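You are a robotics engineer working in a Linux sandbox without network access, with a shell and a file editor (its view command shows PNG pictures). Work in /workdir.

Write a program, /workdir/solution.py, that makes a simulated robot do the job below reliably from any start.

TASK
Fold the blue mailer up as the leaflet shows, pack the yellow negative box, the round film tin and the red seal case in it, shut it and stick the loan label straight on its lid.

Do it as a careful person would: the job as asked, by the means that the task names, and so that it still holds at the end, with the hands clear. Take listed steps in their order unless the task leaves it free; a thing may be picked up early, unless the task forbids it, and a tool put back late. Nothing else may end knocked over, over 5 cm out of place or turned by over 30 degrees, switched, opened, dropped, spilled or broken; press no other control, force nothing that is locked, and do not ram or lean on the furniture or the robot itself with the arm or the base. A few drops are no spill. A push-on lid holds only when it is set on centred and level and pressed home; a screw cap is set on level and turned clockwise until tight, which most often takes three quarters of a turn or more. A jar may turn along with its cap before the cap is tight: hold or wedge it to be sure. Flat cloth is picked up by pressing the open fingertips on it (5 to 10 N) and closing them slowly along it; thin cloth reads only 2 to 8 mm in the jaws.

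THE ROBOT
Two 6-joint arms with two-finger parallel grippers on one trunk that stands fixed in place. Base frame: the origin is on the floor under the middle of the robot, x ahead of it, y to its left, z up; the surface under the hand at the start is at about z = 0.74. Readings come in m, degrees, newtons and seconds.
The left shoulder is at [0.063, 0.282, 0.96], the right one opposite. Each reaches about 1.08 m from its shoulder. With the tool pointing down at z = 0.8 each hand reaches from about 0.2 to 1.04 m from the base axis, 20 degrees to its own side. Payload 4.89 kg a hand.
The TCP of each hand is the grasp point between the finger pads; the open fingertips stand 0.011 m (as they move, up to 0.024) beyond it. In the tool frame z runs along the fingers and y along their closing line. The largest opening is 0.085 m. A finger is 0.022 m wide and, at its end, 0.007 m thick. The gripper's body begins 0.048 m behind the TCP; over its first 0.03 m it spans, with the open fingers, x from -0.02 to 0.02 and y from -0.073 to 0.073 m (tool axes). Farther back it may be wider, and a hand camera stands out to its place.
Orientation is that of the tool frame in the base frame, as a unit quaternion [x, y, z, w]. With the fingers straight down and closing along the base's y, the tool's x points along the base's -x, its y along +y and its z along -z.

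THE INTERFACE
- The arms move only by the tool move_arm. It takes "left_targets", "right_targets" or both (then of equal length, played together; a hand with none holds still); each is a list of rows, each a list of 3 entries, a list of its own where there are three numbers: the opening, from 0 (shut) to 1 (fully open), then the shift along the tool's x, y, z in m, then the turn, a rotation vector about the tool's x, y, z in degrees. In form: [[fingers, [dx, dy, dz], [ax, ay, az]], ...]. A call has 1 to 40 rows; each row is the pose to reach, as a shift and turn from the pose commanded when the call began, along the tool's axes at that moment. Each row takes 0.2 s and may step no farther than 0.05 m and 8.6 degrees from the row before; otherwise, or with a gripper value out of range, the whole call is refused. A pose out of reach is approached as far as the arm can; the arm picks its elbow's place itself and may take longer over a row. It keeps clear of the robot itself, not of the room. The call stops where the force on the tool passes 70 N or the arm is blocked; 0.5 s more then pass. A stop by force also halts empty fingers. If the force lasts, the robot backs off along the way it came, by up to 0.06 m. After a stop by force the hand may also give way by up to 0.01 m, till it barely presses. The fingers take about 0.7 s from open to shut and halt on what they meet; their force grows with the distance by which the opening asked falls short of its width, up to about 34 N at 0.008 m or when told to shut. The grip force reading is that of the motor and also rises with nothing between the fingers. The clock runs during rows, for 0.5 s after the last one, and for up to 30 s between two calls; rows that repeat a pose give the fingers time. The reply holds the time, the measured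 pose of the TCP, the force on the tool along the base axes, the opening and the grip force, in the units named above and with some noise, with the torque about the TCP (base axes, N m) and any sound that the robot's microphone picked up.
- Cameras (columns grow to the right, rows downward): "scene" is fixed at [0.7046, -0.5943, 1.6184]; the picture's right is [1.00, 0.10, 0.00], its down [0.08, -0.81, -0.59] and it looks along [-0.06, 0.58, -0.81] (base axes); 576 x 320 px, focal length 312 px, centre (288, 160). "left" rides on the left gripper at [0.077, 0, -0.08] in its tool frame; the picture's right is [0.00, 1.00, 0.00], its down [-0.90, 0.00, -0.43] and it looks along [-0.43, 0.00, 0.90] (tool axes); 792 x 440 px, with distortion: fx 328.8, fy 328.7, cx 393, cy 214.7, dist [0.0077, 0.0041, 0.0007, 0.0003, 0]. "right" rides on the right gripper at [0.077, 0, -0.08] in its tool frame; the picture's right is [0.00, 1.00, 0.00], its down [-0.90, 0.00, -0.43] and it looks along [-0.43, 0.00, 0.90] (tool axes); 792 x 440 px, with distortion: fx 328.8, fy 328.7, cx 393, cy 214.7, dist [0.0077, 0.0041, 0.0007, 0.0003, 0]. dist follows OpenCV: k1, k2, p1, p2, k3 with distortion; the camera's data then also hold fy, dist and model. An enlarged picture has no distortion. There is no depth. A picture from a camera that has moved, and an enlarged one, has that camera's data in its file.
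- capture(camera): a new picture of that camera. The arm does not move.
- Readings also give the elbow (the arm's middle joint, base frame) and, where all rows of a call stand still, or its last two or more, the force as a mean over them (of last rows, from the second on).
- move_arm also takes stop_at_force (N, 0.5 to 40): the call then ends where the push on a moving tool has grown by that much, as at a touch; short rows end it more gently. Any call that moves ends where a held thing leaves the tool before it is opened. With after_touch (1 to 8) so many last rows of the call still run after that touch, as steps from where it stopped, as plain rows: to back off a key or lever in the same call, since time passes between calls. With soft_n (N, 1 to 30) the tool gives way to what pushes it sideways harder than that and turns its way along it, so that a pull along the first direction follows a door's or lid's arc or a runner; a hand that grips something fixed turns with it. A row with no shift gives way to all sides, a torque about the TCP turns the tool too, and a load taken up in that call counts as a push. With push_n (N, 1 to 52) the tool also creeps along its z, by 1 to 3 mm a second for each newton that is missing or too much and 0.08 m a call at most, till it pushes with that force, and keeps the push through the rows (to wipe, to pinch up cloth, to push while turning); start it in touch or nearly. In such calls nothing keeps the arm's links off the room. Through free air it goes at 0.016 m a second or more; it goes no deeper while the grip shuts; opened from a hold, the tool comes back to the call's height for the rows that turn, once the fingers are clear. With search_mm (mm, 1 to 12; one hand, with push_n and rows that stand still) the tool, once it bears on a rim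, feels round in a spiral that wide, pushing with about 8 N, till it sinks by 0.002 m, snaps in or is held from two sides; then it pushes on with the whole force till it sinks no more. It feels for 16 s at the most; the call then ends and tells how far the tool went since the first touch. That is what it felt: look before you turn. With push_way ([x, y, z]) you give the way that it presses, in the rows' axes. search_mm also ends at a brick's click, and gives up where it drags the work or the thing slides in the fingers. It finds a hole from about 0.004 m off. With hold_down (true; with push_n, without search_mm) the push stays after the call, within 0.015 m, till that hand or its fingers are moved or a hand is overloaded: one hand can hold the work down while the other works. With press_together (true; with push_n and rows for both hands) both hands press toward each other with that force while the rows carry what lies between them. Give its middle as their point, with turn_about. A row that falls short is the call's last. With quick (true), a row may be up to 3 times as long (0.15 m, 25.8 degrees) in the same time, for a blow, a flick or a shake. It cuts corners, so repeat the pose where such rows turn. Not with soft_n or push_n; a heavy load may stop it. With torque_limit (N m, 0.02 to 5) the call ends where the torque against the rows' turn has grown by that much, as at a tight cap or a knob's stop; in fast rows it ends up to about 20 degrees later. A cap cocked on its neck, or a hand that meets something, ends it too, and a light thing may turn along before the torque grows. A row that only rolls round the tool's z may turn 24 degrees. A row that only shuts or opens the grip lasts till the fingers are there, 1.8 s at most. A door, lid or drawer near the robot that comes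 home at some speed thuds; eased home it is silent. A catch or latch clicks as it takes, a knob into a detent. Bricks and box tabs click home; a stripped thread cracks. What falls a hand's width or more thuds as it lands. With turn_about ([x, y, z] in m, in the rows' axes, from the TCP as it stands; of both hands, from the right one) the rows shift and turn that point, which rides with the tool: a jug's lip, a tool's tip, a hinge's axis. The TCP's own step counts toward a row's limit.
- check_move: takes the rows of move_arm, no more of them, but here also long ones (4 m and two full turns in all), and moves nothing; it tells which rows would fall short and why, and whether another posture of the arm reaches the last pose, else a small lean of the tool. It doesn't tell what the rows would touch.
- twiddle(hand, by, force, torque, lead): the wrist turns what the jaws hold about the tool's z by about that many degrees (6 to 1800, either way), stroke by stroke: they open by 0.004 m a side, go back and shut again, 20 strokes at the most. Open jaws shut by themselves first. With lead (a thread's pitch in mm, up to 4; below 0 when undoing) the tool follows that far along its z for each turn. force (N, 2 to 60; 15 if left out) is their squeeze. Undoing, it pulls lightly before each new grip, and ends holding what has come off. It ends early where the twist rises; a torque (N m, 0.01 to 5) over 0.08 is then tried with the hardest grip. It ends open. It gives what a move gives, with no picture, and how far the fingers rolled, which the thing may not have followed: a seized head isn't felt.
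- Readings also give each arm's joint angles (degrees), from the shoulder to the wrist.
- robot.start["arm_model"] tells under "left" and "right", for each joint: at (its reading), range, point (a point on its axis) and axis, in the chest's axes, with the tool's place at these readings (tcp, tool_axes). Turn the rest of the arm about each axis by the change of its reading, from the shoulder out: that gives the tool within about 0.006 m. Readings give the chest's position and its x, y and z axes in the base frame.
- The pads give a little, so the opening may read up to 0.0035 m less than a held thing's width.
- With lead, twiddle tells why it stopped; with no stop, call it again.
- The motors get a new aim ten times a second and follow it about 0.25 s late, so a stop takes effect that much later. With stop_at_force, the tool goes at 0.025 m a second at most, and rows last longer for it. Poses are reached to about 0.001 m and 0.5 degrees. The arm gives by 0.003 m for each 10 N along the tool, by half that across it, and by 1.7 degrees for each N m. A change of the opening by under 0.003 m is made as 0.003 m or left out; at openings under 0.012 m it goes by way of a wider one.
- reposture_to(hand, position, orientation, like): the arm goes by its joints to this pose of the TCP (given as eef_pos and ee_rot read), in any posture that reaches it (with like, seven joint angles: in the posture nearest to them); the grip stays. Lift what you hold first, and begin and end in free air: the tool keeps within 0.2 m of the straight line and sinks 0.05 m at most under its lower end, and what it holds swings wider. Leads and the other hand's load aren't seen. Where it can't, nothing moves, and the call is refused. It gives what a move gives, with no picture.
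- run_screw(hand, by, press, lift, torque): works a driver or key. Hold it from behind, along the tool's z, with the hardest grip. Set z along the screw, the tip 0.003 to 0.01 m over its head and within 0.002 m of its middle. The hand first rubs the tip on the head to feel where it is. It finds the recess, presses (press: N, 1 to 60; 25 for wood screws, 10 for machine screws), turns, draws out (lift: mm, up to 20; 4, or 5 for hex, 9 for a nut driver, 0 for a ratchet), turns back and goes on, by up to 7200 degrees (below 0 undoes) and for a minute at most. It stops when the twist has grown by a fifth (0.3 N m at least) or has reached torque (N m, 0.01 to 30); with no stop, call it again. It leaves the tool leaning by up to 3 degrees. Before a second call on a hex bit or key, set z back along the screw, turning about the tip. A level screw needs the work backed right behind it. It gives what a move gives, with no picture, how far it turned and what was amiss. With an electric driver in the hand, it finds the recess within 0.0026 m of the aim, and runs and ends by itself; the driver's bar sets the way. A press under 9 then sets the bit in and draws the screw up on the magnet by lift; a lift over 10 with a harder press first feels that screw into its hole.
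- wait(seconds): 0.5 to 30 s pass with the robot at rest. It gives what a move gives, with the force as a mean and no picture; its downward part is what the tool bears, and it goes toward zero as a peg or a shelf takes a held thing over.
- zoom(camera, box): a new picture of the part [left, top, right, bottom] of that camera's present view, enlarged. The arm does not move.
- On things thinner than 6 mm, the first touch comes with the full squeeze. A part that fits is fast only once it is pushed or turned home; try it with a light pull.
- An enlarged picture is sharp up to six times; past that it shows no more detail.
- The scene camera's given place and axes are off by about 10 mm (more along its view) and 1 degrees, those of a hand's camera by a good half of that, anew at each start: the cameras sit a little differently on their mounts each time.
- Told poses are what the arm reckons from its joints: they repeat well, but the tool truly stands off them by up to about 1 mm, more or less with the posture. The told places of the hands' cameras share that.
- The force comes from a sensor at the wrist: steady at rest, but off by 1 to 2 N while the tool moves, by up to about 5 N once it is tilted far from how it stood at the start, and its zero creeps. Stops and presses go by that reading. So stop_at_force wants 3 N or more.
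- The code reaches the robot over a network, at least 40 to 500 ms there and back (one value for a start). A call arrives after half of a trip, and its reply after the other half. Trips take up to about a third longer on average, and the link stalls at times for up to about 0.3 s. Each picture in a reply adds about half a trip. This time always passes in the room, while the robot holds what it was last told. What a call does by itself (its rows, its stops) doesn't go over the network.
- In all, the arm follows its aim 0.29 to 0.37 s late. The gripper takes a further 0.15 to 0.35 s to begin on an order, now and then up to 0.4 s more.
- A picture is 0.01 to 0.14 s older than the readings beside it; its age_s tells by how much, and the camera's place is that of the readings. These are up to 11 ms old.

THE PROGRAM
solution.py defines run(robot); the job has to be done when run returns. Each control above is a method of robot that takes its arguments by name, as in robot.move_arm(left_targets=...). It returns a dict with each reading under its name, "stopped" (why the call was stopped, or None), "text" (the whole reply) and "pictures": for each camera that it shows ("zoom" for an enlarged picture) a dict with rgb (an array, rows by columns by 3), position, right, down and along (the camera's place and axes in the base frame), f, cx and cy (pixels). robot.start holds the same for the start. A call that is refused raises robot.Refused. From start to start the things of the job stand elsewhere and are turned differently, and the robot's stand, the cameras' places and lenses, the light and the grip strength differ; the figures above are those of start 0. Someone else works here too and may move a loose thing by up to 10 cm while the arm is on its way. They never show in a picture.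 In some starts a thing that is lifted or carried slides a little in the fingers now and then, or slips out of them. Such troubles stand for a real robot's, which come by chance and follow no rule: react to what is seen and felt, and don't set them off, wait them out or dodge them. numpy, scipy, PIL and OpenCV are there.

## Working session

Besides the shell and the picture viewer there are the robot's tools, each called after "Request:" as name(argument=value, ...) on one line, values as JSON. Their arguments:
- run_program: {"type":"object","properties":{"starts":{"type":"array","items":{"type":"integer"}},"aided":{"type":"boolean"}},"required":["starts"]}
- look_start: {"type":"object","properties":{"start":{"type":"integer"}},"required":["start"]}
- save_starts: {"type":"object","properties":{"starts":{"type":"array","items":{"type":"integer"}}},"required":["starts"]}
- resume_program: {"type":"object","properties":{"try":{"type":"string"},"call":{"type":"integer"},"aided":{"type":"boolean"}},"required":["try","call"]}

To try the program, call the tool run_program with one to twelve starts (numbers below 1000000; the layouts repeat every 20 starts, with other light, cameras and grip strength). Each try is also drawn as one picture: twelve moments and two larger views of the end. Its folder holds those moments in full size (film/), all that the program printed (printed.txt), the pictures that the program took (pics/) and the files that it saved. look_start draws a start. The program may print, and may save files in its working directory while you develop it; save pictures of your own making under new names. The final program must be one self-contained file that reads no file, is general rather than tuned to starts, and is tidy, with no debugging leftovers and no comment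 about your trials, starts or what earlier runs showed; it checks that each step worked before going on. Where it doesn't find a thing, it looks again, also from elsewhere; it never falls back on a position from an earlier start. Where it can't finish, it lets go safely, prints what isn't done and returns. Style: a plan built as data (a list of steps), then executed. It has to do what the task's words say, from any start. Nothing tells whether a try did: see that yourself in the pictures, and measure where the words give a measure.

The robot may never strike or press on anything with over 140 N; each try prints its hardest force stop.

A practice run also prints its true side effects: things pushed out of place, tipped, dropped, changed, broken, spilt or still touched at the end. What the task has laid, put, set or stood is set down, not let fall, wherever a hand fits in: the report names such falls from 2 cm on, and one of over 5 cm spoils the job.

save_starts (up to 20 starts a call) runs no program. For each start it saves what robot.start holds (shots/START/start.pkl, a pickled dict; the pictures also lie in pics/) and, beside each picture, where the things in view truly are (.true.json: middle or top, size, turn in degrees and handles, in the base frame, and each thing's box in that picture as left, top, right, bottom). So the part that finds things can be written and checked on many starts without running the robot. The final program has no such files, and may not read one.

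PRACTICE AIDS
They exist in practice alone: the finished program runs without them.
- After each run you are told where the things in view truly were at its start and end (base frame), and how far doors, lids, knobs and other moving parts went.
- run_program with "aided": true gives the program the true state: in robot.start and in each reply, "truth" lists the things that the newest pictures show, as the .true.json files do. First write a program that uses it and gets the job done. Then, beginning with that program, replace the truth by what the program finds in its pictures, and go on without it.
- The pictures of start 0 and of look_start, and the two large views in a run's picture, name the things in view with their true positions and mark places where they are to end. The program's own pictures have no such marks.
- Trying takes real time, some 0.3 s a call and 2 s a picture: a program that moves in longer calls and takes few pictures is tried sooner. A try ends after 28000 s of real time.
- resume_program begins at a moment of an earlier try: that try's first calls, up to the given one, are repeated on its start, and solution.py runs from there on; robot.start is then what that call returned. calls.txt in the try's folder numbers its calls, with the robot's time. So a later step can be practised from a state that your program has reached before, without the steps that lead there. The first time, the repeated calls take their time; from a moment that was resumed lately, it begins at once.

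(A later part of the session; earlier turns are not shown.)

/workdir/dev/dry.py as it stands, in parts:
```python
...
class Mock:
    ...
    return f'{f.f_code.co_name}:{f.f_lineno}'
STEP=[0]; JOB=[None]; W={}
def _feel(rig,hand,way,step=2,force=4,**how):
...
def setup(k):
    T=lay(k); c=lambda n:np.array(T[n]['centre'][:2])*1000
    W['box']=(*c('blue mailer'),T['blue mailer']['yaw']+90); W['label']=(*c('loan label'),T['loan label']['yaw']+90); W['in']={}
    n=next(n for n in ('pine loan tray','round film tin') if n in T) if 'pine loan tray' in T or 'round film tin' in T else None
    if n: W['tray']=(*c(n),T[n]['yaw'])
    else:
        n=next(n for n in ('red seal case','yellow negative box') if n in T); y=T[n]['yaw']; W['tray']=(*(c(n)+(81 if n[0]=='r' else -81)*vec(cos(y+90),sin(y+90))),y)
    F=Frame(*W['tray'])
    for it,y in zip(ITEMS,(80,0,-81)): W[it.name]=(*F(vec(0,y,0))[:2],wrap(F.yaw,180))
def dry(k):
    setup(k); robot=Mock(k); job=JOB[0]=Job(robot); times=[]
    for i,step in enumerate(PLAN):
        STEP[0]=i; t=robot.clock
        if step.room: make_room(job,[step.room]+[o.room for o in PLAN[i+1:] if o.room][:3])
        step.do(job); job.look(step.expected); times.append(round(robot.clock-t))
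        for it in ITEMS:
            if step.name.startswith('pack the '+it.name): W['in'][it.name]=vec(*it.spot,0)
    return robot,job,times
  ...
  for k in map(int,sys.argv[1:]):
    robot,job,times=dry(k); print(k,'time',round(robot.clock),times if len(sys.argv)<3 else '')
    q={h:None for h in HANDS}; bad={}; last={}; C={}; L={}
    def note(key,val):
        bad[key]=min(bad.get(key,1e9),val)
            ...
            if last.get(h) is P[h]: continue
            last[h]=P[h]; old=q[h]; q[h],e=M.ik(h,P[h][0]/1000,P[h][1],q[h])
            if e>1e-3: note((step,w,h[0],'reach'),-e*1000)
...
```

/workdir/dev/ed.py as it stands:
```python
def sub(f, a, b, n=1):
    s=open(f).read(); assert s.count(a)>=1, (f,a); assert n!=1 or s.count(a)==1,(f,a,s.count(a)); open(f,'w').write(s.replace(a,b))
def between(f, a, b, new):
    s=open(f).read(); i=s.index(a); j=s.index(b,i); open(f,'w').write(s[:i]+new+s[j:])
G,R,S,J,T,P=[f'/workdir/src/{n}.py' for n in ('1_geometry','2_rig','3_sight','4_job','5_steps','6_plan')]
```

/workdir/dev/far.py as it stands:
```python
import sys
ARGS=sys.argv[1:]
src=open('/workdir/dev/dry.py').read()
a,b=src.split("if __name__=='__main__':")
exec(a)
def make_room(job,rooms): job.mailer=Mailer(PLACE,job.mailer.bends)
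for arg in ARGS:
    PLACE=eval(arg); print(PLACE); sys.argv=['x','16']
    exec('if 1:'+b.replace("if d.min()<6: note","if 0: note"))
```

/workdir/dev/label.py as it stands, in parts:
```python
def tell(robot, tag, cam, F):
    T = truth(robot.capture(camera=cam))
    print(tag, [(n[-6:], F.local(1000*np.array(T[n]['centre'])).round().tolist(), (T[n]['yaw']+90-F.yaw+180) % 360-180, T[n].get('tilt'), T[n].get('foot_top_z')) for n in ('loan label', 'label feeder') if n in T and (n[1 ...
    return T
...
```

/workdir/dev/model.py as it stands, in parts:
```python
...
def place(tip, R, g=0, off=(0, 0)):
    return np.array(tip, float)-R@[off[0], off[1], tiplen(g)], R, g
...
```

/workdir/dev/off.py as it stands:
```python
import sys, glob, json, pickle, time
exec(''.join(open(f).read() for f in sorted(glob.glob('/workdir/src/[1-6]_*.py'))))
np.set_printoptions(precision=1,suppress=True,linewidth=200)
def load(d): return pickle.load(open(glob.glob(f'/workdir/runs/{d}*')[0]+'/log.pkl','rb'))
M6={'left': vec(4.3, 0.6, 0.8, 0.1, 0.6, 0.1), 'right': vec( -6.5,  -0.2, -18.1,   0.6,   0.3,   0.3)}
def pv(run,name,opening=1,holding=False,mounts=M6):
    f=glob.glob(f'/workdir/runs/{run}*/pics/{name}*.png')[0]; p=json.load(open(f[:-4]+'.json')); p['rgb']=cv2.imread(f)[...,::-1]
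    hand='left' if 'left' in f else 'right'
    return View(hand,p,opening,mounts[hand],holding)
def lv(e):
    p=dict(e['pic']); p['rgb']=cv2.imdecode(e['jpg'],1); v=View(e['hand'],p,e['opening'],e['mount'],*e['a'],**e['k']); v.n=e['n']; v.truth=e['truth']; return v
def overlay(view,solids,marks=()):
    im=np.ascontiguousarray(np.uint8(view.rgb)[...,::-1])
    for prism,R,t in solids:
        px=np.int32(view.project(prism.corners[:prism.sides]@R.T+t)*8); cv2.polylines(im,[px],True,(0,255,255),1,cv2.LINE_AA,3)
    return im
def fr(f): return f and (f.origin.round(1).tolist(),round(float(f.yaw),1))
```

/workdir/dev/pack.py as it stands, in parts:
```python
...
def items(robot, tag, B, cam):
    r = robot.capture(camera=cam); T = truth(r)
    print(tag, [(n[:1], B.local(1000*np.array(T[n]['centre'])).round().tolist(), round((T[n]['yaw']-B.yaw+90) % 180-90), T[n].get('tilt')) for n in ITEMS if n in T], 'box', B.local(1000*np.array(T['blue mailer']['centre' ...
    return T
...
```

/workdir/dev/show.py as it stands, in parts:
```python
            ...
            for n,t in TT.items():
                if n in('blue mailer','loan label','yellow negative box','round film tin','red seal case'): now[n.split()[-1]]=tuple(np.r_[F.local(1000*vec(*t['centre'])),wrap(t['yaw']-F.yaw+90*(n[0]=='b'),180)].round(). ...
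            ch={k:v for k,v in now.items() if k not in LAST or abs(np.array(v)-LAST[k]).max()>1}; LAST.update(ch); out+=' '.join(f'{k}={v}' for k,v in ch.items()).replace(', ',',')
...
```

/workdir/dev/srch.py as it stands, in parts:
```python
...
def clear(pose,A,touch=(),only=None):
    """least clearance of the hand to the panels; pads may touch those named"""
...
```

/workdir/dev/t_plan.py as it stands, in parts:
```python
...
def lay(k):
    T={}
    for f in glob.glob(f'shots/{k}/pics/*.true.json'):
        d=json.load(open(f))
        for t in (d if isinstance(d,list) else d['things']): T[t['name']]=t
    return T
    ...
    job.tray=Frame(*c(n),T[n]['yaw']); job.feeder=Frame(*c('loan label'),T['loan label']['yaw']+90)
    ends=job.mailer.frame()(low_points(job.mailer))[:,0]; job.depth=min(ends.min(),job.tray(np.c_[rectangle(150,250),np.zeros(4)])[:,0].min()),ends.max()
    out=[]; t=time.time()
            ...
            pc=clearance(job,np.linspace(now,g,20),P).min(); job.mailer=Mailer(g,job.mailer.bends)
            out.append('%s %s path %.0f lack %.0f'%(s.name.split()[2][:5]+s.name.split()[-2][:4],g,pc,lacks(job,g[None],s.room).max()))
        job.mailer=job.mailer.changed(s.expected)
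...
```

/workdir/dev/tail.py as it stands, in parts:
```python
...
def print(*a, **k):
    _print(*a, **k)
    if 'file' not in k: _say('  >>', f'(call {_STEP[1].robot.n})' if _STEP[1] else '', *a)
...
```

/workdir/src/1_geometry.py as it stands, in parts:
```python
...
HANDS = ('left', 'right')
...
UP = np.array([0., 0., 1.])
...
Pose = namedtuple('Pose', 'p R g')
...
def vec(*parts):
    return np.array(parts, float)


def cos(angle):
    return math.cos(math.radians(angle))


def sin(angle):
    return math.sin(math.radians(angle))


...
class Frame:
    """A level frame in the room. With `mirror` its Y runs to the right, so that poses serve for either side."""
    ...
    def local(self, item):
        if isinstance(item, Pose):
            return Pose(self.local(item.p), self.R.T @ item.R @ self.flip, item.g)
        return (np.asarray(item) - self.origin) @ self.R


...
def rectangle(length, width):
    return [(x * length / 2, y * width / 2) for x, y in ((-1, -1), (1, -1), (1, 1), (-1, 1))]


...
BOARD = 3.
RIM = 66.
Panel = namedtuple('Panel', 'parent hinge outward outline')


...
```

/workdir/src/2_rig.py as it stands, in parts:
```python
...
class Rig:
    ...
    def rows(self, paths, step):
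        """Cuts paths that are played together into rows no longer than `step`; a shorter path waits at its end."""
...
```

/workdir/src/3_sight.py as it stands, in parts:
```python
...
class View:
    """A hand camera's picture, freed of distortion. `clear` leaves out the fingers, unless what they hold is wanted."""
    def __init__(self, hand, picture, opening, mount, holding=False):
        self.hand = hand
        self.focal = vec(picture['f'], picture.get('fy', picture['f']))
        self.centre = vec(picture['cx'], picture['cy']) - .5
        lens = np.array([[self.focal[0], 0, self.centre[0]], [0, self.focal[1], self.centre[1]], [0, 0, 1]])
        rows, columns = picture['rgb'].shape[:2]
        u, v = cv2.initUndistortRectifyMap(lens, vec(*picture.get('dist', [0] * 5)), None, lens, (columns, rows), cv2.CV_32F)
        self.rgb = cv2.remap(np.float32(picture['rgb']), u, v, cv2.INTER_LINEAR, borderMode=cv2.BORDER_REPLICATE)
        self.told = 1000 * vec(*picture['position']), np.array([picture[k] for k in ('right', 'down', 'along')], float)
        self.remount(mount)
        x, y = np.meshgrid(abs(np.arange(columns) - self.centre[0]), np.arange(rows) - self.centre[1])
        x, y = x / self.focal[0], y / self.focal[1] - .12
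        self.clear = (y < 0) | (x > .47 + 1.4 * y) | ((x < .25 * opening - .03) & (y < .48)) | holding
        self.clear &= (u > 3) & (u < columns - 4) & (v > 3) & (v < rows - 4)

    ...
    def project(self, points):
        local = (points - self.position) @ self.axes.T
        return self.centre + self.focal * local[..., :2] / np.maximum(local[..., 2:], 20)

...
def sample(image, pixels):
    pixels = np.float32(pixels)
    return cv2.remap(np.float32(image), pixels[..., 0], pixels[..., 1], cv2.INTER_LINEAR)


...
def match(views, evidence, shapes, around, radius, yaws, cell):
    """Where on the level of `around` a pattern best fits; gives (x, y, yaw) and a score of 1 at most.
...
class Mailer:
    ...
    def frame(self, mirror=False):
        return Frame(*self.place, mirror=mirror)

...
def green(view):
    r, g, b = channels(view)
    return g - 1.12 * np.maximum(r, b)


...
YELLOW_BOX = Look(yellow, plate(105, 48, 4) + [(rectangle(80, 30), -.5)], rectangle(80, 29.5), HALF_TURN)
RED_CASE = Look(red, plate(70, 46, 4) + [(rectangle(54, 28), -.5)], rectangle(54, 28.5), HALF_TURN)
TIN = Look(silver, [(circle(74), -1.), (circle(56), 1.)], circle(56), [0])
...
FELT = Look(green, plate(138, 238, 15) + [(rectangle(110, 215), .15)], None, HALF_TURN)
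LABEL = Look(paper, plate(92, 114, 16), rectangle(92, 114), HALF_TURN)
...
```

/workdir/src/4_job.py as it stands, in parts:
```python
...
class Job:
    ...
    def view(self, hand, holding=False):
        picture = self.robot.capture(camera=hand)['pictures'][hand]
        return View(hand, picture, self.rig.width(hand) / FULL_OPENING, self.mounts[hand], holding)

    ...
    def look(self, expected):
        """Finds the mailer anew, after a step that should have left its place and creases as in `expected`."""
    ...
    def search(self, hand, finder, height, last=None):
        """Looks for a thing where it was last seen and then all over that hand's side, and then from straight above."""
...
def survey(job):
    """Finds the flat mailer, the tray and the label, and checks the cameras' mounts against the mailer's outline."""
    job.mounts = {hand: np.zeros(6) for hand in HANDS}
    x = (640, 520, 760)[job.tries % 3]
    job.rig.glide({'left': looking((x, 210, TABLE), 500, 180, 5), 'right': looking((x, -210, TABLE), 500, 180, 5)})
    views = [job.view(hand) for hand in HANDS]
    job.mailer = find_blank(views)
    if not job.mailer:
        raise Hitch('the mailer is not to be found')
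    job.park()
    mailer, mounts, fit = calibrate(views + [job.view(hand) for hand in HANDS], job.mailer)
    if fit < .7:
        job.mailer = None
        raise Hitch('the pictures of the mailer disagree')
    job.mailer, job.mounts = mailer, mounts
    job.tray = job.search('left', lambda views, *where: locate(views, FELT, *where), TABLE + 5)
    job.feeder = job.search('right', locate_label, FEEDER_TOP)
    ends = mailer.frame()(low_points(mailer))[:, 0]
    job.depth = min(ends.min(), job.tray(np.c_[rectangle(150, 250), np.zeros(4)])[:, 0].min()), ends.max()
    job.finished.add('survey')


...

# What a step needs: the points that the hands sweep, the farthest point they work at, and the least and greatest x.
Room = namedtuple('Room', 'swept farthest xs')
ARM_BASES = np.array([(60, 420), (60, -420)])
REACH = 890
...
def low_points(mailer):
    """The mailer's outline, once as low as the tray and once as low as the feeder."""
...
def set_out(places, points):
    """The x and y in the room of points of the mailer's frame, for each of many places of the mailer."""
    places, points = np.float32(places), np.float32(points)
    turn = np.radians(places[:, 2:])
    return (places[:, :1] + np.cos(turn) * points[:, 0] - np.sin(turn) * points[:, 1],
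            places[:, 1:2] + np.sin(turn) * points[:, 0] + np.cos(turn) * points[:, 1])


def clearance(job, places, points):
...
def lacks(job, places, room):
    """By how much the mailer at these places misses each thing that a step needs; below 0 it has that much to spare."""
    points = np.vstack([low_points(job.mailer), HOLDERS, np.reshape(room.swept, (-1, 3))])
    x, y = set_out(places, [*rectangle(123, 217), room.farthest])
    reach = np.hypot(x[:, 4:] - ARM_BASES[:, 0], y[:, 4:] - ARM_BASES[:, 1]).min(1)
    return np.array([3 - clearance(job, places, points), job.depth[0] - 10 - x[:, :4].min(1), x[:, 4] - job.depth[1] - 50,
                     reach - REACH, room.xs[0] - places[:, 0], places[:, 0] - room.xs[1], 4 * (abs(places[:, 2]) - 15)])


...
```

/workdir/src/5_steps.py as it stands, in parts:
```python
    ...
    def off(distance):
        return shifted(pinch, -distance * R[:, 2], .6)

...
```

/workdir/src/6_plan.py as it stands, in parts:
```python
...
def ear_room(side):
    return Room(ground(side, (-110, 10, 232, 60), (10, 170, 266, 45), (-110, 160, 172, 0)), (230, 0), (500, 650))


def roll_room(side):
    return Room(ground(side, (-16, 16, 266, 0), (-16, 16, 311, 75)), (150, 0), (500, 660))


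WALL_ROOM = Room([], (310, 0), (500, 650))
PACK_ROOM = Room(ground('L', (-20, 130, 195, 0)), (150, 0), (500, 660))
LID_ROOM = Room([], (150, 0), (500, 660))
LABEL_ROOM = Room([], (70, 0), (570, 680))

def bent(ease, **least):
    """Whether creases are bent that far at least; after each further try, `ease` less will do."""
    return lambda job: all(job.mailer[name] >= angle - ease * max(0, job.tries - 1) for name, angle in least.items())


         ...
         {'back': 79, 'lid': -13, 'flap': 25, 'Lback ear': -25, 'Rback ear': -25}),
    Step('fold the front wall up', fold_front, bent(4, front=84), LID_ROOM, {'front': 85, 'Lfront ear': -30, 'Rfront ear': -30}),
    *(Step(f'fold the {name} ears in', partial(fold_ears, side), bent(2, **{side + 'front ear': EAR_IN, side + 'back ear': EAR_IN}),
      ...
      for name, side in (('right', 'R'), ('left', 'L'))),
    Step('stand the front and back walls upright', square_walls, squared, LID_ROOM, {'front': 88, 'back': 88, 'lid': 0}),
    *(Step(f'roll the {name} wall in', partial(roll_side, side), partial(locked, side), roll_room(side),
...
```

```bash
cd /workdir; cat dev/model.py | head -60; python3 - <<'E'
import pickle
s=pickle.load(open('/workdir/shots/0/start.pkl','rb'))
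print(s['arm_model']['right'])
E
for d in runs/049*; do echo == $d; head -12 $d/log.txt | cut -c1-170; done
```

```text
import math, pickle, numpy as np, cv2
from scipy.spatial.transform import Rotation as Rot
from scipy.spatial import cKDTree
DOWN = np.array([[-1., 0, 0], [0, 1, 0], [0, 0, -1]])
def Rz(d): return Rot.from_euler('z', d, degrees=True).as_matrix()
def Ry(d): return Rot.from_euler('y', d, degrees=True).as_matrix()
def Rx(d): return Rot.from_euler('x', d, degrees=True).as_matrix()
def tiplen(g): return float(np.interp(g, [0, .25, .5, .75, 1], [23.6, 23.6, 22, 17.6, 10.6]))
def sym(p): return p+[(x, -y) for x, y in p[::-1]]
PAN = {'base': (None, None, None, sym([(-61.5, 108.3), (61.5, 108.3)])),
 'front': ('base', (-61.5, 0), (-1, 0), sym([(-124.3, 105), (-61.5, 105)])),
 'back': ('base', (61.5, 0), (1, 0), sym([(61.5, 105), (124.5, 105)])),
 'lid': ('back', (124.5, 0), (1, 0), sym([(124.5, 98), (244, 98)])),
 'flap': ('lid', (244, 0), (1, 0), sym([(244, 92), (282, 92), (295, 86), (300, 73)]))}
for n, s in (('L', 1), ('R', -1)):
    m = lambda p: [(x, s*y) for x, y in p]
    PAN[n+'fear'] = ('front', (0, s*104.7), (0, s), m([(-64, 104.7), (-64, 160), (-67, 162.7), (-107, 162.7), (-119.5, 138), (-122, 104.7)]))
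    PAN[n+'bear'] = ('back', (0, s*104.7), (0, s), m([(64, 104.7), (64, 160), (67, 162.7), (107, 162.7), (119.5, 138), (122, 104.7)]))
    PAN[n+'outer'] = ('base', (0, s*108.3), (0, s), m([(-62.5, 108.3), (-62.5, 171.4), (62.5, 171.4), (62.5, 108.3)]))
    PAN[n+'top'] = (n+'outer', (0, s*171.4), (0, s), m([(-58, 171.4), (-58, 178), (58, 178), (58, 171.4)]))
    PAN[n+'inner'] = (n+'top', (0, s*178), (0, s), m([(-58, 178), (-55.5, 240), (55.5, 240), (58, 178)]))
    PAN[n+'wing'] = ('lid', (0, s*97.3), (0, s), m([(127, 97.3), (129, 108), (140, 123), (157, 138), (178, 151), (218, 151), (237, 97.3)]))
def frames(A):
    F = {}
    for n, (par, o, d, poly) in PAN.items():
        if par is None: F[n] = (np.eye(3), np.zeros(3)); continue
        o = np.array([*o, 1.5]); R = Rot.from_rotvec(np.cross([*d, 0], [0, 0, 1])*math.radians(A.get(n, 0))).as_matrix()
        Rp, tp = F[par]; F[n] = (Rp@R, Rp@(o-R@o)+tp)
    return F
def polys(A):
    F = frames(A); return {n: np.array([(x, y, 1.5) for x, y in PAN[n][3]])@F[n][0].T+F[n][1] for n in PAN}
def polydist(P, poly):
    poly = np.array(poly, float); a = poly; b = np.roll(poly, -1, 0); e = b-a
    w = P[:, None, :2]-a; t = np.clip((w*e).sum(-1)/np.maximum((e*e).sum(-1), 1e-9), 0, 1)
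    d = np.linalg.norm(w-t[..., None]*e, axis=-1).min(1)
    cr = e[:, 0]*w[..., 1]-e[:, 1]*w[..., 0]
    inside = (cr >= 0).all(1) | (cr <= 0).all(1)
    return np.hypot(np.where(inside, 0, d), P[:, 2]-1.5)-1.5
def boxdist(P, A):
    F = frames(A); return {n: polydist((P-F[n][1])@F[n][0], PAN[n][3]) for n in PAN}
def prism(poly, hx, step=3):
    pts = []
    for a, b in zip(poly, poly[1:]+poly[:1]):
        n = max(1, int(math.dist(a, b)/step))
        for k in range(n):
            y, z = np.array(a)+(np.array(b)-a)*k/n
            pts += [(x, y, z) for x in np.linspace(-hx, hx, max(2, int(2*hx/step)+1))]
    return np.array(pts)
_H = {}
def handpts(g):
    """tool frame, mm; returns points and a flag for the pads"""
    g = round(g, 2)
    if g in _H: return _H[g]
    w = 42.5*g; L = tiplen(g); ky = np.interp(g, [0, .5, 1], [62, 67, 70]); kz = -np.interp(g, [0, .5, 1], [62, 76, 90])
    P, pad = [], []
    for s in (1, -1):
        p = prism([(s*w, L), (s*(w+4.5), L), (s*(w+10), L-6), (s*(w+10), L-37), (s*w, L-37)], 11, 2.5); P.append(p); pad += [True]*len(p)
        p = prism([(s*(w+10), L-37), (s*(w+31), L-45), (s*ky, kz), (s*36, -85), (s*8, -48), (s*(w+3), L-40)], 16, 4); P.append(p); pad += [False]*len(p)
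    q = [prism([(-20, -48), (20, -48), (40, -75), (38, -100), (-38, -100), (-40, -75)], 20, 6)]
    q.append(np.array([(38*math.cos(a), 38*math.sin(a), -z) for a in np.linspace(0, 6.283, 24) for z in range(100, 316, 10)]))
{'at': [15.38, 17.25, 0.0, 87.0, 104.23, 90.01, 15.43], 'range': [[-170.0, 170.0], [-95.0, 112.0], [0.0, 0.0], [2.0, 164.0], [-66.0, 273.0], [-170.0, 170.0], [-175.0, 175.0]], 'point': [[0.06, -0.42, 0.0], [0.0234, -0.2869, 0.0], [0.0234, -0.2869, 0.0], [0.1797, -0.3798, 0.4059], [0.546, -0.2791, 0.3094], [0.5124, -0.1566, 0.3094], [0.6087, -0.1302, 0.2093]], 'axis': [[0.0, 0.0, 1.0], [-0.2651, 0.9642, 0.0], [0.0, 0.0, 0.0], [-0.2651, 0.9642, 0.0], [0.2651, -0.9642, 0.0], [-0.9642, -0.2651, 0.0004], [-0.0003, -0.0003, -1.0]], 'slides': [False, False, False, False, False, False, False], 'tcp': [0.6087, -0.1302, 0.0673], 'tool_axes': [[-1.0, 0.0009, 0.0003], [0.0009, 1.0, -0.0003], [-0.0003, -0.0003, -1.0]]}
== runs/049_start205
[0] call 0 t=0 find the mailer, the tray and the label
  track [16, 17] fit 0.93 1.6s x=672 y=6 yaw=-17
[1] call 17 t=26 fold the back wall up
  track [27, 28] fit 0.90 1.5s x=584 y=-99 yaw=-0
  track [38, 39] fit 0.93 1.4s x=578 y=-105 yaw=-0
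    call 44  ['heard: thud'] {'left': [0, -2, 2]} [0.0]
    call 45  ['heard: thud'] {'right': [0, 0, 0]} [84.8]
  >> (call 49) Hitch in "fold the back wall up": the edge has slipped off the finger
    call 50 left hand out of reach, approached as far as the arm can: row 16 (row 16: the arm would meet the other arm; short by 0.007 m and 0.0 degrees) [] {'left': [0, 
  track [53, 54] fit 0.02 13.5s x=344(25!) y=124(284!) yaw=5(-102!) back=96 lid=-22 Lback ear=-6
  track [56, 57] fit 0.01 13.2s x=176(25!) y=304(284!) yaw=6(-102!) back=111 lid=-31 Lback ear=2
  >> (call 57) Gave up: Hitch('the mailer is not to be made out')
== runs/049_start208
[0] call 0 t=0 find the mailer, the tray and the label
  track [16, 17] fit 0.94 1.7s x=539 y=-15 yaw=-21
[1] call 17 t=24 fold the back wall up
  track [27, 28] fit 0.92 1.4s x=525 y=5 yaw=-2
  track [55, 56] fit 0.94 2.8s x=524 y=4 yaw=-3 back=89 lid=-19 flap=25 Lback ear=-32 Rback ear=-32
[2] call 56 t=135 fold the front wall up
  track [77, 78] fit 0.97 1.9s x=525 y=4 yaw=-2 front=92 Lfront ear=-36 Rfront ear=-35
[3] call 78 t=200 fold the right ears in
  track [88, 89] fit 0.96 1.2s x=522 y=-5 yaw=7
  track [105, 106] fit 0.96 1.4s x=523 y=-4 yaw=7 front=81 back=80 Rfront ear=91 Rback ear=89
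[4] call 106 t=273 fold the left ears in
  track [122, 123] fit 0.96 1.6s x=523 y=-4 yaw=7 back=76 Lfront ear=91 Lback ear=88
== runs/049_start212
[0] call 0 t=0 find the mailer, the tray and the label
  track [16, 17] fit 0.90 1.6s x=455 y=8 yaw=-8
[1] call 17 t=25 fold the back wall up
  track [27, 28] fit 0.87 1.6s x=498 y=-2 yaw=8
  track [38, 39] fit 0.88 1.3s x=504 y=-1 yaw=11
  track [66, 67] fit 0.91 2.4s x=503 y=0 yaw=12 back=89 lid=-19 flap=26 Lback ear=-34 Rback ear=-33
[2] call 67 t=149 fold the front wall up
  track [88, 89] fit 0.97 2.1s x=504 y=0 yaw=13 front=92 Lfront ear=-37 Rfront ear=-34
[3] call 89 t=212 fold the right ears in
  track [105, 106] fit 0.94 1.7s x=504 y=1 yaw=13 front=81 back=80 Rfront ear=91 Rback ear=89
[4] call 106 t=268 fold the left ears in
  track [122, 123] fit 0.93 2.3s x=504 y=1 yaw=13 back=77 Lfront ear=91 Lback ear=88
== runs/049_start217
[0] call 0 t=0 find the mailer, the tray and the label
  track [16, 17] fit 0.87 1.6s x=647 y=-1 yaw=11
[1] call 17 t=26 fold the back wall up
  track [27, 28] fit 0.83 1.5s x=585 y=-97 yaw=-2
  track [38, 39] fit 0.87 1.4s x=570 y=-110 yaw=-0
  track [66, 67] fit 0.88 1.9s x=569 y=-111 yaw=-1 back=89 lid=-19 flap=26 Lback ear=-33 Rback ear=-32
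[2] call 67 t=157 fold the front wall up
  track [88, 89] fit 0.96 2.1s x=570 y=-112 yaw=0 front=92 Lfront ear=-36 Rfront ear=-34
[3] call 89 t=222 fold the right ears in
  track [99, 100] fit 0.97 1.4s x=580 y=-16 yaw=-0 back=83
  track [116, 117] fit 0.94 1.8s x=580 y=-16 yaw=-0 front=80 Rfront ear=91 Rback ear=89
[4] call 117 t=300 fold the left ears in
```

```bash
cd /workdir; python3 - <<'E'
exec(open('/workdir/dev/ed.py').read())
sub(J,"""    ends = mailer.frame()(low_points(mailer))[:, 0]
    job.depth = min(ends.min(), job.tray(np.c_[rectangle(150, 250), np.zeros(4)])[:, 0].min()), ends.max()
""","""    standing = (mailer.frame(), FLOOR), (job.tray, rectangle(150, 250))
    job.depth = (min(frame(vec(*corner, 0))[0] for frame, corners in standing for corner in corners),
                 mailer.frame()(low_points(mailer))[:, 0].max())
""")
sub(J,'''    """Finds the flat mailer, the tray and the label, and checks the cameras' mounts against the mailer's outline."""
''','''    """Finds the flat mailer, the tray and the label, and checks the cameras' mounts against the mailer's outline.

    Where they stand also tells over what range of x the table is sure to be there and free.
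    """
''')
sub(J,"""    x, y = set_out(places, [*rectangle(123, 217), room.farthest])
    reach = np.hypot(x[:, 4:] - ARM_BASES[:, 0], y[:, 4:] - ARM_BASES[:, 1]).min(1)
    return np.array([3 - clearance(job, places, points), job.depth[0] - 10 - x[:, :4].min(1), x[:, 4] - job.depth[1] - 50,
                     reach - REACH, room.xs[0] - places[:, 0], places[:, 0] - room.xs[1], 4 * (abs(places[:, 2]) - 15)])
""","""    x, y = set_out(places, [*FLOOR, (room.farthest, 50), (room.farthest, -50)])
    reach = np.hypot(x[:, 4:] - ARM_BASES[:, 0], y[:, 4:] - ARM_BASES[:, 1]).min(1)
    return np.array([3 - clearance(job, places, points), job.depth[0] - 20 - x[:, :4].min(1), x[:, 4] - job.depth[1] + 20,
                     reach - REACH, room.xs[0] - places[:, 0], places[:, 0] - room.xs[1], 4 * (abs(places[:, 2]) - 15)])
""")
sub(J,"the points that the hands sweep, the farthest point they work at,","the points that the hands sweep, the greatest X that they work at,")
sub(G,"RIM = 66.\n","RIM = 66.\nFLOOR = rectangle(123, 217)\n")
sub(P,"(230, 0), (500, 650))","150, (500, 700))")
sub(P,"(150, 0), (500, 660))\n\n\nWALL_ROOM = Room([], (310, 0), (500, 650))","150, (500, 700))\n\n\nWALL_ROOM = Room([], 242, (500, 700))")
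sub(P,"(-20, 130, 195, 0)), (150, 0), (500, 660))","(-20, 130, 195, 0)), 150, (500, 700))")
sub(P,"LID_ROOM = Room([], (150, 0), (500, 660))","FRONT_ROOM = Room([], 150, (500, 700))")
sub(P,"LABEL_ROOM = Room([], (70, 0), (570, 680))","LABEL_ROOM = Room([], 70, (570, 700))")
sub(P,"bent(4, front=84), LID_ROOM","bent(4, front=84), FRONT_ROOM")
sub(P,"squared, LID_ROOM","squared, WALL_ROOM")
s=open('dev/dry.py').read()
s=s.replace("            last[h]=P[h]; old=q[h];","""            last[h]=P[h]; sp=spare(h,P[h])
            if sp<6: note((step,w,h[0],'spare'),sp)
            if sp<.5: continue
            old=q[h];""")
s=s.replace("RANGE=","""def spare(h,P):
    p,R,_=P; w=p-242*R[:,2]-vec(60,420 if h=='left' else -420,960); sg=-1 if h=='left' else 1
    r=math.sqrt(max(1,w[0]**2+w[1]**2-134**2)); a=math.atan2(w[1],w[0])-sg*math.atan2(134,r); u=vec(math.cos(a),math.sin(a),0); n=vec(-u[1],u[0],0)
    e=np.cross(R[:,2],n); e/=np.linalg.norm(e)
    return 827-np.linalg.norm(r*u+w[2]*UP-100*e)
RANGE=""")
s=s.replace("        step.do(job); job.look(step.expected); times","        if VERBOSE and step.room and (PLACES==[] or abs(PLACES[-1][1]-job.mailer.place).max()>0): PLACES.append((i,job.mailer.place,lacks(job,job.mailer.place[None],step.room)[:,0]))\n        step.do(job); job.look(step.expected); times")
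s=s.replace("STEP=[0];","VERBOSE=1; PLACES=[]; STEP=[0];")
s=s.replace("times if len(sys.argv)<3 else '')","' '.join('%d:%s'%(i,p)+('!%d=%.0f'%(l.argmax(),l.max()) if l.max()>0 else '') for i,p,l in PLACES)); PLACES.clear()")
open('dev/dry.py','w').write(s)
s=open('dev/far.py').read().replace("a,b=src","A_,B_=src").replace("exec(a)","exec(A_)").replace("+b.replace","+B_.replace")
open('dev/far.py','w').write(s)
s=open('dev/t_plan.py').read()
s=s.replace("glob.glob(f'shots/{k}/pics/*.true.json')","glob.glob(f'shots/{k}/pics/*.true.json')+glob.glob(f'shots/{300+k}/pics/*.true.json')")
s=s.replace("ends=job.mailer.frame()(low_points(job.mailer))[:,0]; job.depth=min(ends.min(),","ends=job.mailer.frame()(low_points(job.mailer))[:,0]; job.depth=min(job.mailer.frame()(np.c_[FLOOR,np.zeros(4)])[:,0].min(),")
s=s.replace("out.append('%s %s path %.0f lack %.0f'%(s.name.split()[2][:5]+s.name.split()[-2][:4],g,pc,lacks(job,g[None],s.room).max()))","l=lacks(job,g[None],s.room)[:,0]; out.append('%d:%s'%(i,g)+(' path %.0f'%pc if pc<3 else '')+(' LACK%d=%.0f'%(l.argmax(),l.max()) if l.max()>-1 else ''))")
open('dev/t_plan.py','w').write(s)
E
(python3 dev/far.py 700,0,0 700,-60,-15 > /tmp/f2.txt & python3 dev/t_plan.py > /tmp/f1.txt; wait); cat /tmp/f1.txt /tmp/f2.txt | cut -c1-900
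```

```text
0 [490. 930.] 1:[577. -15.   4.] | 6:[545. -45.   0.] | 17:[591. -45.   0.] 1s
1 [565. 983.] 1:[625.  60.   0.] | 6:[625.  35.   0.] 1s
2 [458. 858.] 1:[521. -90.   4.] | 3:[521. -80.   4.] LACK0=1 | 6:[ 513. -115.    0.] | 17:[ 591. -110.    0.] 1s
3 [387. 776.] 1:[513.  45.   8.] | 7:[577. 105.   0.] 1s
4 [465. 910.] 1:[585.  10.   0.] | 6:[537. -15.   0.] | 17:[591. -15.   0.] 1s
5 [573. 980.] 1:[633.  50.   0.] 0s
6 [515. 958.] 7:[585. -50.   0.] 0s
7 [514. 920.] 1:[585. -85.   0.] | 7:[577. -55.   0.] 1s
8 [443. 845.] 1:[569.  10.   0.] | 6:[537. -15.   0.] | 17:[591. -15.   0.] 1s
9 [377. 846.] 1:[569. -50.   4.] path 2 | 7:[577.  10.   0.] 1s
10 [550. 929.] 3:[617.  60.   4.] | 6:[609.  40.   0.] 1s
11 [419. 847.] 1:[521.  20. -12.] path 2 | 3:[553.  80.  -8.] | 6:[561.  60.  -8.] | 17:[591.  60.   0.] 1s
12 [379. 762.] 1:[505.   5.  12.] | 6:[513. -15.  -4.] | 17:[591. -15.   0.] 1s
13 [561. 963.] 1:[617. -25.   0.] 0s
14 [415. 821.] 1:[ 545. -110.    0.] | 7:[577. -70.   0.] 1s
15 [483. 875.] 6:[665. -85.   0.] 0s
16 [592. 990.] 1:[ 649. -130.    0.] 0s
17 [565. 955.] 7:[625.  10.   0.] 0s
18 [416. 833.] 17:[591. 105.   0.] 0s
19 [579. 968.] 1:[649. 100.   0.] | 6:[657.  85. -12.] 1s
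(700, 0, 0)
16 time 878 1:[700.   0.   0.]!0=74
   1 pry:942 r spare -66; 1 pry:942 r reach -92; 1 pry:942 r joint3 0; 1 pry:943 r spare -64; 1 pry:944 r spare -64; 1 pry:947 r spare -64; 1 pry:949 r spare -66; 1 raise_lid:975 r spare -65; 1 raise_lid:976 r spare -58; 1 raise_lid:978 r spare -22; 1 raise_lid:978 r reach -100; 1 raise_lid:978 r joint3 0; 1 raise_lid:983 r spare -29; 1 raise_lid:986 r spare -30; 1 raise_lid:986 r reach -103; 1 raise_lid:986 r joint3 0; 1 raise_lid:989 r reach -102; 1 raise_lid:989 r joint3 0; 1 raise_lid:989 r spare -44; 1 fold_back:1000 r spare -62; 1 fold_back:1001 r spare -31; 1 fold_back:1001 r reach -99; 1 fold_back:1001 r jump -87; 1 fold_back:1001 r joint3 0; 1 fold_back:1005 r reach -97; 1 fold_back:1005 r joint3 0; 1 fold_back:1005 r spare -1; 5 square_walls:1086 r spare -47; 5 square_walls:1086 r reach -109; 5 square_walls:1086 r jump -28; 5 square_walls:1086 r joint3 0; 5 square_walls:1087 r 
(700, -60, -15)
16 time 877 1:[700. -60. -15.]!0=20
   1 pry:942 r joint3 4; 1 pry:942 r spare -4; 1 pry:943 r spare -1; 1 pry:944 r spare -1; 1 pry:947 r spare -1; 1 pry:947 r reach -105; 1 pry:947 r joint3 0; 1 pry:949 r reach -20; 1 pry:949 r joint3 0; 1 pry:949 r spare -4; 1 raise_lid:975 r spare -3; 1 raise_lid:976 r spare 4; 1 raise_lid:976 r reach -81; 1 raise_lid:976 r joint3 0; 1 raise_lid:989 r joint3 3; 1 fold_back:1000 r reach -107; 1 fold_back:1000 r joint3 0; 1 fold_back:1000 r spare -4; 14 fold_wing:1280 l spare 5; 14 fold_wing:1280 l reach -69; 14 fold_wing:1280 l joint3 0; 14 fold_wing:1281 l joint3 3
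```

```bash
cd /workdir; sed -i 's/            if sp<.5: continue/            if sp<9: continue/; s/if sp<6: note/if sp<12: note/' dev/dry.py; head -3 /tmp/f2.txt | tail -1 | tr ';' '\n' | grep -v '^ *[15] ' | tr '\n' ';'; echo; (python3 dev/dry.py 5 15 1 > /tmp/f1.txt & python3 dev/dry.py 16 19 10 > /tmp/f2.txt; wait); cat /tmp/f1.txt /tmp/f2.txt | cut -c1-700
```

```text
5 time 901 1:[633.  50.   0.]
   
15 time 896 1:[566. -48. -12.] 6:[665. -85.   0.]
   17 peel:1365 r joint3 1; 17 peel:1369 r joint3 -7; 17 peel:1369 r jump -34; 17 peel:1369 r joint4 -15; 17 peel:1370 r joint4 -10; 17 peel:1370 r joint3 -2; 17 peel:1371 r joint3 3; 17 peel:1372 r joint3 3; 17 peel:1375 r joint3 2; 17 lay_label:1392 r joint3 2; 17 lay_label:1396 r joint3 4
1 time 915 1:[625.  60.   0.] 6:[625.  35.   0.]
   
16 time 894 1:[ 649. -130.    0.]
   
19 time 908 1:[649. 100.   0.] 6:[657.  85. -12.]
   7 pry:942 r feeder 4; 7 pry:943 r feeder 4; 7 pry:944 r feeder 4; 7 pry:947 r feeder 4; 7 stand_side:1120 r feeder 2; 7 stand_side:1121 r feeder 0
10 time 908 1:[623.   6.  -6.] 3:[617.  60.   4.] 6:[609.  40.   0.]
   
```

```bash
cd /workdir; sed -i 's/(-16, 16, 311, 75)/(-16, 16, 319, 75)/' src/6_plan.py; cat > /tmp/a.py <<'E'
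exec(open('/workdir/dev/off.py').read())
for r in ('049_start212','049_start217'):
    L=load(r); i0=[i for i,e in enumerate(L) if e['kind']=='step' and e['k']==17][0]; lab=None; c=0
    for e in L[i0:]:
        if e['kind']=='view':
            t=[t for t in e['truth'] if t['name']=='loan label']
            if t and lab is None and e['hand']=='right' and 'holding' in e['k']:
                t=t[0]; lab=Frame(t['centre'][0]*1000,t['centre'][1]*1000,t['yaw']+90,815); print(r,e['n'],'true',fr(lab),'found',np.round(e['state']['frames']['feeder'],1))
        if e['kind']=='play' and lab is not None:
            m=lab.local(Pose(*e['measured']['right'])); a=lab.local(Pose(*e['paths']['right'][-1])) if 'right' in e['paths'] else None
            tx=e['text']; f=re.search(r'right_wrist_force: (\[.*?\])',tx); w=re.search(r'right_width: (\S+)',tx); mo=re.search(r'right_moment: (\[.*?\])',tx)
            print(e['n'],'aim tip',a and a.p+a.R[:,2]*23.6,'meas',m.p+m.R[:,2]*23.6,'z',m.R[:,2]*100,f and f.group(1),w and w.group(1),(e['why'] or '')[:60],[(t['name'][:10],t['centre'],t['tilt']) for t in e.get('truth') or [] if t['name'] in('loan label',)])
            c+=1
            if c>5: break
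E
python3 /tmp/a.py; grep -n "" runs/039*/printed.txt | head -20; cat runs/040*/printed.txt | head -8
```

```text
049_start212 490 true ([564.0, -357.0, 815.0], -3.0) found [ 563.6 -357.8   -3.5  815. ]
(491, 491) aim tip [-74.1 -52.5   5.3] meas [-74.5 -52.3   5.3] z [ 73.6 -43.1 -52.3] [-1.0, -1.9, 3.5] 0.03  [('loan label', [0.564, -0.357, 0.815], 0)]
(493, 493) aim tip [-32.1 -52.8   5.3] meas [-31.7 -53.    5.7] z [ 74.1 -43.2 -51.4] [-1.7, -3.1, 2.5] 0.03  [('loan label', [0.564, -0.357, 0.815], 0)]
(495, 495) aim tip [-32.6 -52.5   5.7] meas [-32.9 -53.3   9.5] z [ 74.6 -43.6 -50.4] [-1.8, -4.0, 12.4] 0.002  [('loan label', [0.565, -0.357, 0.822], 0)]
(497, 497) aim tip [-21.1 -52.6  28.2] meas [-19.3 -52.9  19.8] z [ 15.9 -42.7 -89. ] [-0.3, -2.5, 1.8] 0.0004 stopped in row 17 (right hand): the force on the tool change [('loan label', [0.565, -0.357, 0.83], 0)]
(499, 499) aim tip [-23.3 -42.2 179. ] meas [-22.9 -42.2 179.2] z [ 15.8 -42.5 -89.1] [-0.5, -1.8, 1.3] 0.0004  []
(500, 500) aim tip [  4.4 159.2 247.5] meas [  5.6 158.7 247.5] z [ -1.6  21.7 -97.6] [-0.3, 0.0, -0.7] 0.085  []
049_start217 472 true ([711.0, -365.0, 815.0], 14.0) found [ 711.2 -365.7   13.7  815. ]
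(473, 473) aim tip [-69.7 -52.3   2.6] meas [-69.4 -52.8   2.9] z [ 81.8  -0.2 -57.5] [0.5, -3.2, 3.5] 0.03  [('loan label', [0.711, -0.365, 0.815], 0)]
(475, 475) aim tip [-27.7 -52.6   2.6] meas [-27.8 -52.2   2.7] z [ 81.8  -0.2 -57.5] [0.9, -3.2, 2.9] 0.03  [('loan label', [0.711, -0.365, 0.815], 0)]
(477, 477) aim tip [-28.3 -52.5   3. ] meas [-26.4 -52.4   6.3] z [ 82.8  -0.6 -56.1] [7.1, -3.7, 10.2] 0.0008  [('loan label', [0.711, -0.365, 0.823], 0)]
(479, 479) aim tip [-19.7 -52.6  23.6] meas [-18.2 -52.4  14.8] z [ 17.5   0.2 -98.5] [-0.1, -2.4, 0.2] 0.0003 stopped in row 17 (right hand): the force on the tool change [('loan label', [0.711, -0.362, 0.832], 0)]
(481, 481) aim tip [-22.6 -52.5 176.8] meas [-22.9 -52.5 177.3] z [ 17.5   0.2 -98.5] [0.2, -0.7, 0.1] 0.0003  []
(482, 482) aim tip [-94.4 200.5 247.5] meas [-95.1 201.8 246.5] z [  4.9  20.5 -97.7] [0.0, -1.9, -0.2] 0.0848  []
1:0.4 16.0 [ 2.6 -0.9  2.8]
2:[-0.3  0.9 -1.5] (-27.0, 4.3, 70) [(' label', [1.0, 0.0, 5.0], 0.0, 0, [0.814, 0.827])]
3:[ 0.8 -0.1 -2.6] (-24.9, 8.0, 50) [(' label', [1.0, 0.0, 10.0], 0.0, 0, [0.814, 0.836])]
4:[-0.8 -1.7 -2.7] (-22.5, 10.2, 35) [(' label', [1.0, 0.0, 13.0], 0.0, 0, [0.814, 0.841])]
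5:[-1.2  0.8 -1.2] (-20.0, 11.6, 22) [(' label', [1.0, 0.0, 14.0], 0.0, 0, [0.814, 0.845])]
6:[-1.7  0.2 -0.8] (-17.5, 12.3, 10) [(' label', [1.0, 0.0, 15.0], 0.0, 0, [0.814, 0.847])]
7:[-1.5  0.5 -1.4] (-17.6, 13.3, 10) [(' label', [1.0, 0.0, 16.0], 0.0, 0, [0.814, 0.847])]
8:[-1.3 -1.2 -1. ] (-17.8, 14.3, 10) [(' label', [1.0, 0.0, 16.0], 0.0, 2, [0.814, 0.847])]
9:[-1.  -0.9 -0.8] (-18.0, 15.3, 10) [(' label', [1.0, 0.0, 16.0], 0.0, 2, [0.814, 0.847])]
10:[-0.6 -0.3 -0.8] (-18.2, 16.2, 10) [(' label', [1.0, 0.0, 16.0], 0.0, 4, [0.814, 0.848])]
11:[-0.5 -0.2 -0.3] (-18.3, 17.2, 10) [(' label', [1.0, 0.0, 17.0], 0.0, 5, [0.814, 0.849])]
12:[-0.7  0.1 -1. ] (-18.6, 18.7, 10) [(' label', [1.0, 0.0, 18.0], 1.0, 8, [0.814, 0.851])]
13:[ 0.1 -0.  -0.7] (-18.9, 20.7, 10) [(' label', [1.0, 0.0, 18.0], 0.0, 9, [0.814, 0.852])]
14:[ 2.2 -0.2 -0.7] (-19.5, 23.6, 10) [(' label', [1.0, 0.0, 19.0], 0.0, 13, [0.814, 0.855])]
15:[ 0.2 -0.1 -0.2] (-10, 40, 50) [(' label', [14.0, 1.0, 25.0], 3.0, 30, [0.815, 0.866])]
16:[ 0.   0.3 -0.2] (-10, 80, 60) [(' label', [8.0, -1.0, 55.0], 10.0, 43, [0.833, 0.908])]
0.8 15.8
[ 2.2 -1.3 -0.5]
off [(' label', [1.0, 0.0, 55.0], 7.0, 31, [0.839, 0.901])]
over [(' label', [-2.0, -21.0, 114.0], 7.0, 31, [0.823, 0.886])]
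[ 5.8 -0.4 -0.6](0, 45) [(' label', [-1.0, -21.0, 93.0], 5.0, 28, [0.805, 0.86])]
[ 6.4 -0.8 -0.9](0, 36) [(' label', [-0.0, -20.0, 87.0], 3.0, 23, [0.805, 0.849])]
[ 5.8 -0.2 -0.8](0, 28) [(' label', [2.0, -20.0, 82.0], 2.0, 19, [0.805, 0.839])]
[ 5.7 -0.7 -0.9](0, 22, 75) [(' label', [3.0, -20.0, 79.0], 1.0, 15, [0.805, 0.832])]
```

```bash
cd /workdir; cat > dev/t_things.py <<'E'
exec(open('/workdir/dev/off.py').read())
import os
def samples():
    out=[]
    for d in sorted(glob.glob('/workdir/shots/*')):
        for cam in HANDS:
            p=json.load(open(f'{d}/pics/000_{cam}.json')); p['rgb']=cv2.imread(f'{d}/pics/000_{cam}.png')[...,::-1]
            out.append((os.path.basename(d)+cam[0],p,cam,1,np.zeros(6),False,json.load(open(f'{d}/pics/000_{cam}.true.json'))['things']))
    for f in sorted(glob.glob('/workdir/runs/*/log.pkl')):
        last={}
        for e in pickle.load(open(f,'rb')):
            if e['kind']=='view' and e['truth']:
                key=(e['hand'],tuple(np.round(np.array(e['pic']['position'])*30)),tuple(t['centre'][0] for t in e['truth'] if t['name'] in NAMES))
                if key in last: continue
                last[key]=1
                p=dict(e['pic']); p['rgb']=cv2.imdecode(e['jpg'],1); out.append((f.split('/')[-2].replace('start','')+':%d'%e['n'],p,e['hand'],e['opening'],e['mount'],bool(e['k'].get('holding')),e['truth']))
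    return out
NAMES={'yellow negative box':(YELLOW_BOX,52),'red seal case':(RED_CASE,40),'round film tin':(TIN,28),'loan label':(LABEL,70),'pine loan tray':(FELT,130)}
def cases(name):
    for tag,p,cam,op,mount,hold,truth in SAMPLES:
        t=[t for t in truth if t['name']==name]
        if not t or t[0]['tilt']>5: continue
        t=t[0]; top=vec(t['centre'][0]*1000,t['centre'][1]*1000,1000*t['foot_top_z'][1] if 'tray' not in name else 745)
        if name=='loan label' and t['foot_top_z'][1]-t['foot_top_z'][0]>.004: continue
        v=View(cam,p,op,mount,hold); r=NAMES[name][1]*.8
        if sample(v.clear,v.project(top+vec((r,0,0),(-r,0,0),(0,r,0),(0,-r,0)))[None]).min()<.9 or np.linalg.norm(v.position-top)>560: continue
        yield tag,v,top,t
SAMPLES=samples()
E
cat > /tmp/a.py <<'E'
exec(open('/workdir/dev/t_things.py').read())
print(len(SAMPLES))
for name,(look,_) in NAMES.items():
    res=[]
    for tag,v,top,t in cases(name):
        ev=lambda view: np.tanh(look.colour(view) / (.02 * view.rgb.sum(-1) + 2))
        place,score=match([v],ev,look.shapes,top,20,[t['yaw']+(90 if 'label' in name else 0)],2)
        F=Frame(*top[:2],t['yaw'],top[2]); pts={'y':[(0,20),(0,-20),(47,0),(-47,0)],'re':[(0,19),(0,-19),(31,0),(-31,0)],'ro':[(0,21),(0,-21),(23,0),(-23,0)],'l':[(50,0),(-50,0),(50,40),(-50,-40)],'p':[(60,0),(-60,0),(0,40),(0,-40)]}
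        pts=[w for k,w in pts.items() if name.startswith(k)][0]
        c=np.median(sample(v.rgb,v.project(F(np.c_[pts,np.zeros(4)]))[None])[0],0)
        res.append((round(float(score),2),tag,np.int32(c).tolist()))
    res.sort(); print(name,len(res),'median',res[len(res)//2]); print('  ',res[:7])
    C=np.array([r[2] for r in res],float); print('   g/r',np.percentile(C[:,1]/C[:,0],[0,10,50,90,100])*100,'b/g',np.percentile(C[:,2]/C[:,1],[0,10,50,90,100])*100,'max',np.percentile(C.max(1),[0,10,50,90,100]))
E
time python3 /tmp/a.py
```

```text
Traceback (most recent call last):
  File "/tmp/a.py", line 1, in <module>
    exec(open('/workdir/dev/t_things.py').read())
    ~~~~^^^^^^^^^^^^^^^^^^^^^^^^^^^^^^^^^^^^^^^^^
  File "<string>", line 28, in <module>
  File "<string>", line 12, in samples
KeyError: 'kind'

real	0m2.913s
user	0m2.458s
sys	0m0.296s
```

```bash
cd /workdir; sed -i "s#glob.glob('/workdir/runs/\*/log.pkl')#glob.glob('/workdir/runs/04[3-9]*/log.pkl')+glob.glob('/workdir/runs/0[5-9]*/log.pkl')#" dev/t_things.py; time python3 /tmp/a.py
```

```text
387
yellow negative box 102 median (0.61, '049_217:440', [171, 143, 37])
   [(0.0, '049_212:462', [38, 94, 152]), (0.0, '049_217:315', [31, 69, 111]), (0.0, '049_217:362', [43, 82, 117]), (0.0, '049_217:463', [39, 98, 164]), (0.22, '049_208:8', [241, 193, 91]), (0.28, '049_217:421', [85, 92, 77]), (0.28, '049_217:441', [78, 84, 73])]
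   g/r [ 74.3  76.7  80.   87.9 251.3] b/g [  6.8  17.1  28.6  54.1 167.3] max [ 83. 126. 201. 244. 254.]
red seal case 92 median (0.74, '049_217:312', [188, 66, 58])
   [(0.02, '049_217:463', [43, 104, 170]), (0.03, '049_212:462', [39, 95, 151]), (0.31, '049_217:373', [76, 15, 14]), (0.33, '049_212:372', [60, 16, 15]), (0.44, '305l', [213, 124, 110]), (0.45, '19l', [164, 101, 88]), (0.47, '049_212:267', [202, 94, 89])]
   g/r [ 16.4  24.7  34.1  44.7 243.6] b/g [ 53.3  71.5  86.9  94.7 163.5] max [ 60.  129.4 170.  203.9 227. ]
round film tin 119 median (0.84, '319l', [190, 182, 170])
   [(0.0, '049_212:361', [5, 36, 56]), (0.0, '049_212:423', [4, 31, 50]), (0.0, '049_212:462', [38, 94, 149]), (0.0, '049_217:362', [5, 37, 62]), (0.0, '049_217:424', [8, 43, 71]), (0.0, '049_217:444', [7, 42, 71]), (0.0, '049_217:463', [42, 100, 167])]
   g/r [ 74.4  95.2 100.8 199.2 775. ] b/g [ 89.3  93.4 100.  151.8 181.4] max [ 49.   97.2 168.  231.8 254. ]
loan label 46 median (0.84, '049_205:14', [234, 230, 221])
   [(0.62, '049_212:490', [251, 249, 241]), (0.67, '6r', [196, 175, 156]), (0.68, '7r', [155, 135, 106]), (0.73, '303r', [219, 188, 150]), (0.77, '049_217:472', [254, 254, 247]), (0.77, '15r', [242, 249, 251]), (0.77, '309r', [157, 144, 126])]
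   g/r [ 75.8  90.8  99.2 103.4 106.4] b/g [ 67.4  88.3  96.8 100.2 101.9] max [155.  212.5 245.5 254.  254. ]
pine loan tray 42 median (0.55, '319l', [68, 92, 62])
   [(0.45, '311l', [68, 96, 65]), (0.48, '312l', [40, 61, 35]), (0.49, '16l', [49, 67, 37]), (0.5, '049_208:262', [76, 102, 72]), (0.5, '1l', [35, 61, 44]), (0.51, '049_208:2', [78, 104, 75]), (0.51, '049_208:266', [78, 103, 74])]
   g/r [126.5 132.6 145.9 169.7 191.7] b/g [39.1 57.6 71.6 76.1 78.2] max [ 46.   61.3  83.5 103.9 124. ]
real	0m39.602s
user	0m43.516s
sys	0m3.222s
```

```bash
cd /workdir; cat > /tmp/b.py <<'E'
exec(open('/workdir/dev/t_things.py').read())
C={tag:(v,top,t) for tag,v,top,t in cases('pine loan tray')}
x,y=np.meshgrid(np.arange(100,-100,-1.),np.arange(150,-150,-1.),indexing='ij'); rows=[]
for tag in ('311l','16l','049_208:262'):
    v,top,t=C[tag]; px=v.project(Frame(*top[:2],t['yaw'],745)(np.dstack([x,y,0*x])))
    ev=np.tanh(green(v) / (.02 * v.rgb.sum(-1) + 2))
    rows.append(np.vstack([np.uint8(sample(v.rgb,px))[...,::-1],np.uint8(np.dstack([sample(ev*v.clear,px)*127+128]*3))]))
a=np.hstack(rows); rows=[]
C={tag:(v,top,t) for tag,v,top,t in cases('red seal case')}
x,y=np.meshgrid(np.arange(100,-100,-1.),np.arange(90,-90,-1.),indexing='ij')
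for tag in ('049_217:373','049_212:372','305l','19l','049_217:421'):
    if tag not in C: rows.append(0*rows[0]); continue
    v,top,t=C[tag]; px=v.project(Frame(*top[:2],t['yaw'],top[2])(np.dstack([x,y,0*x])))
    rows.append(np.uint8(sample(v.rgb,px))[...,::-1])
cv2.imwrite('/tmp/a.png',cv2.resize(np.vstack([a,np.hstack(rows)]),None,fx=1.3,fy=1.3))
E
python3 /tmp/b.py
```

```text
(no output)
```

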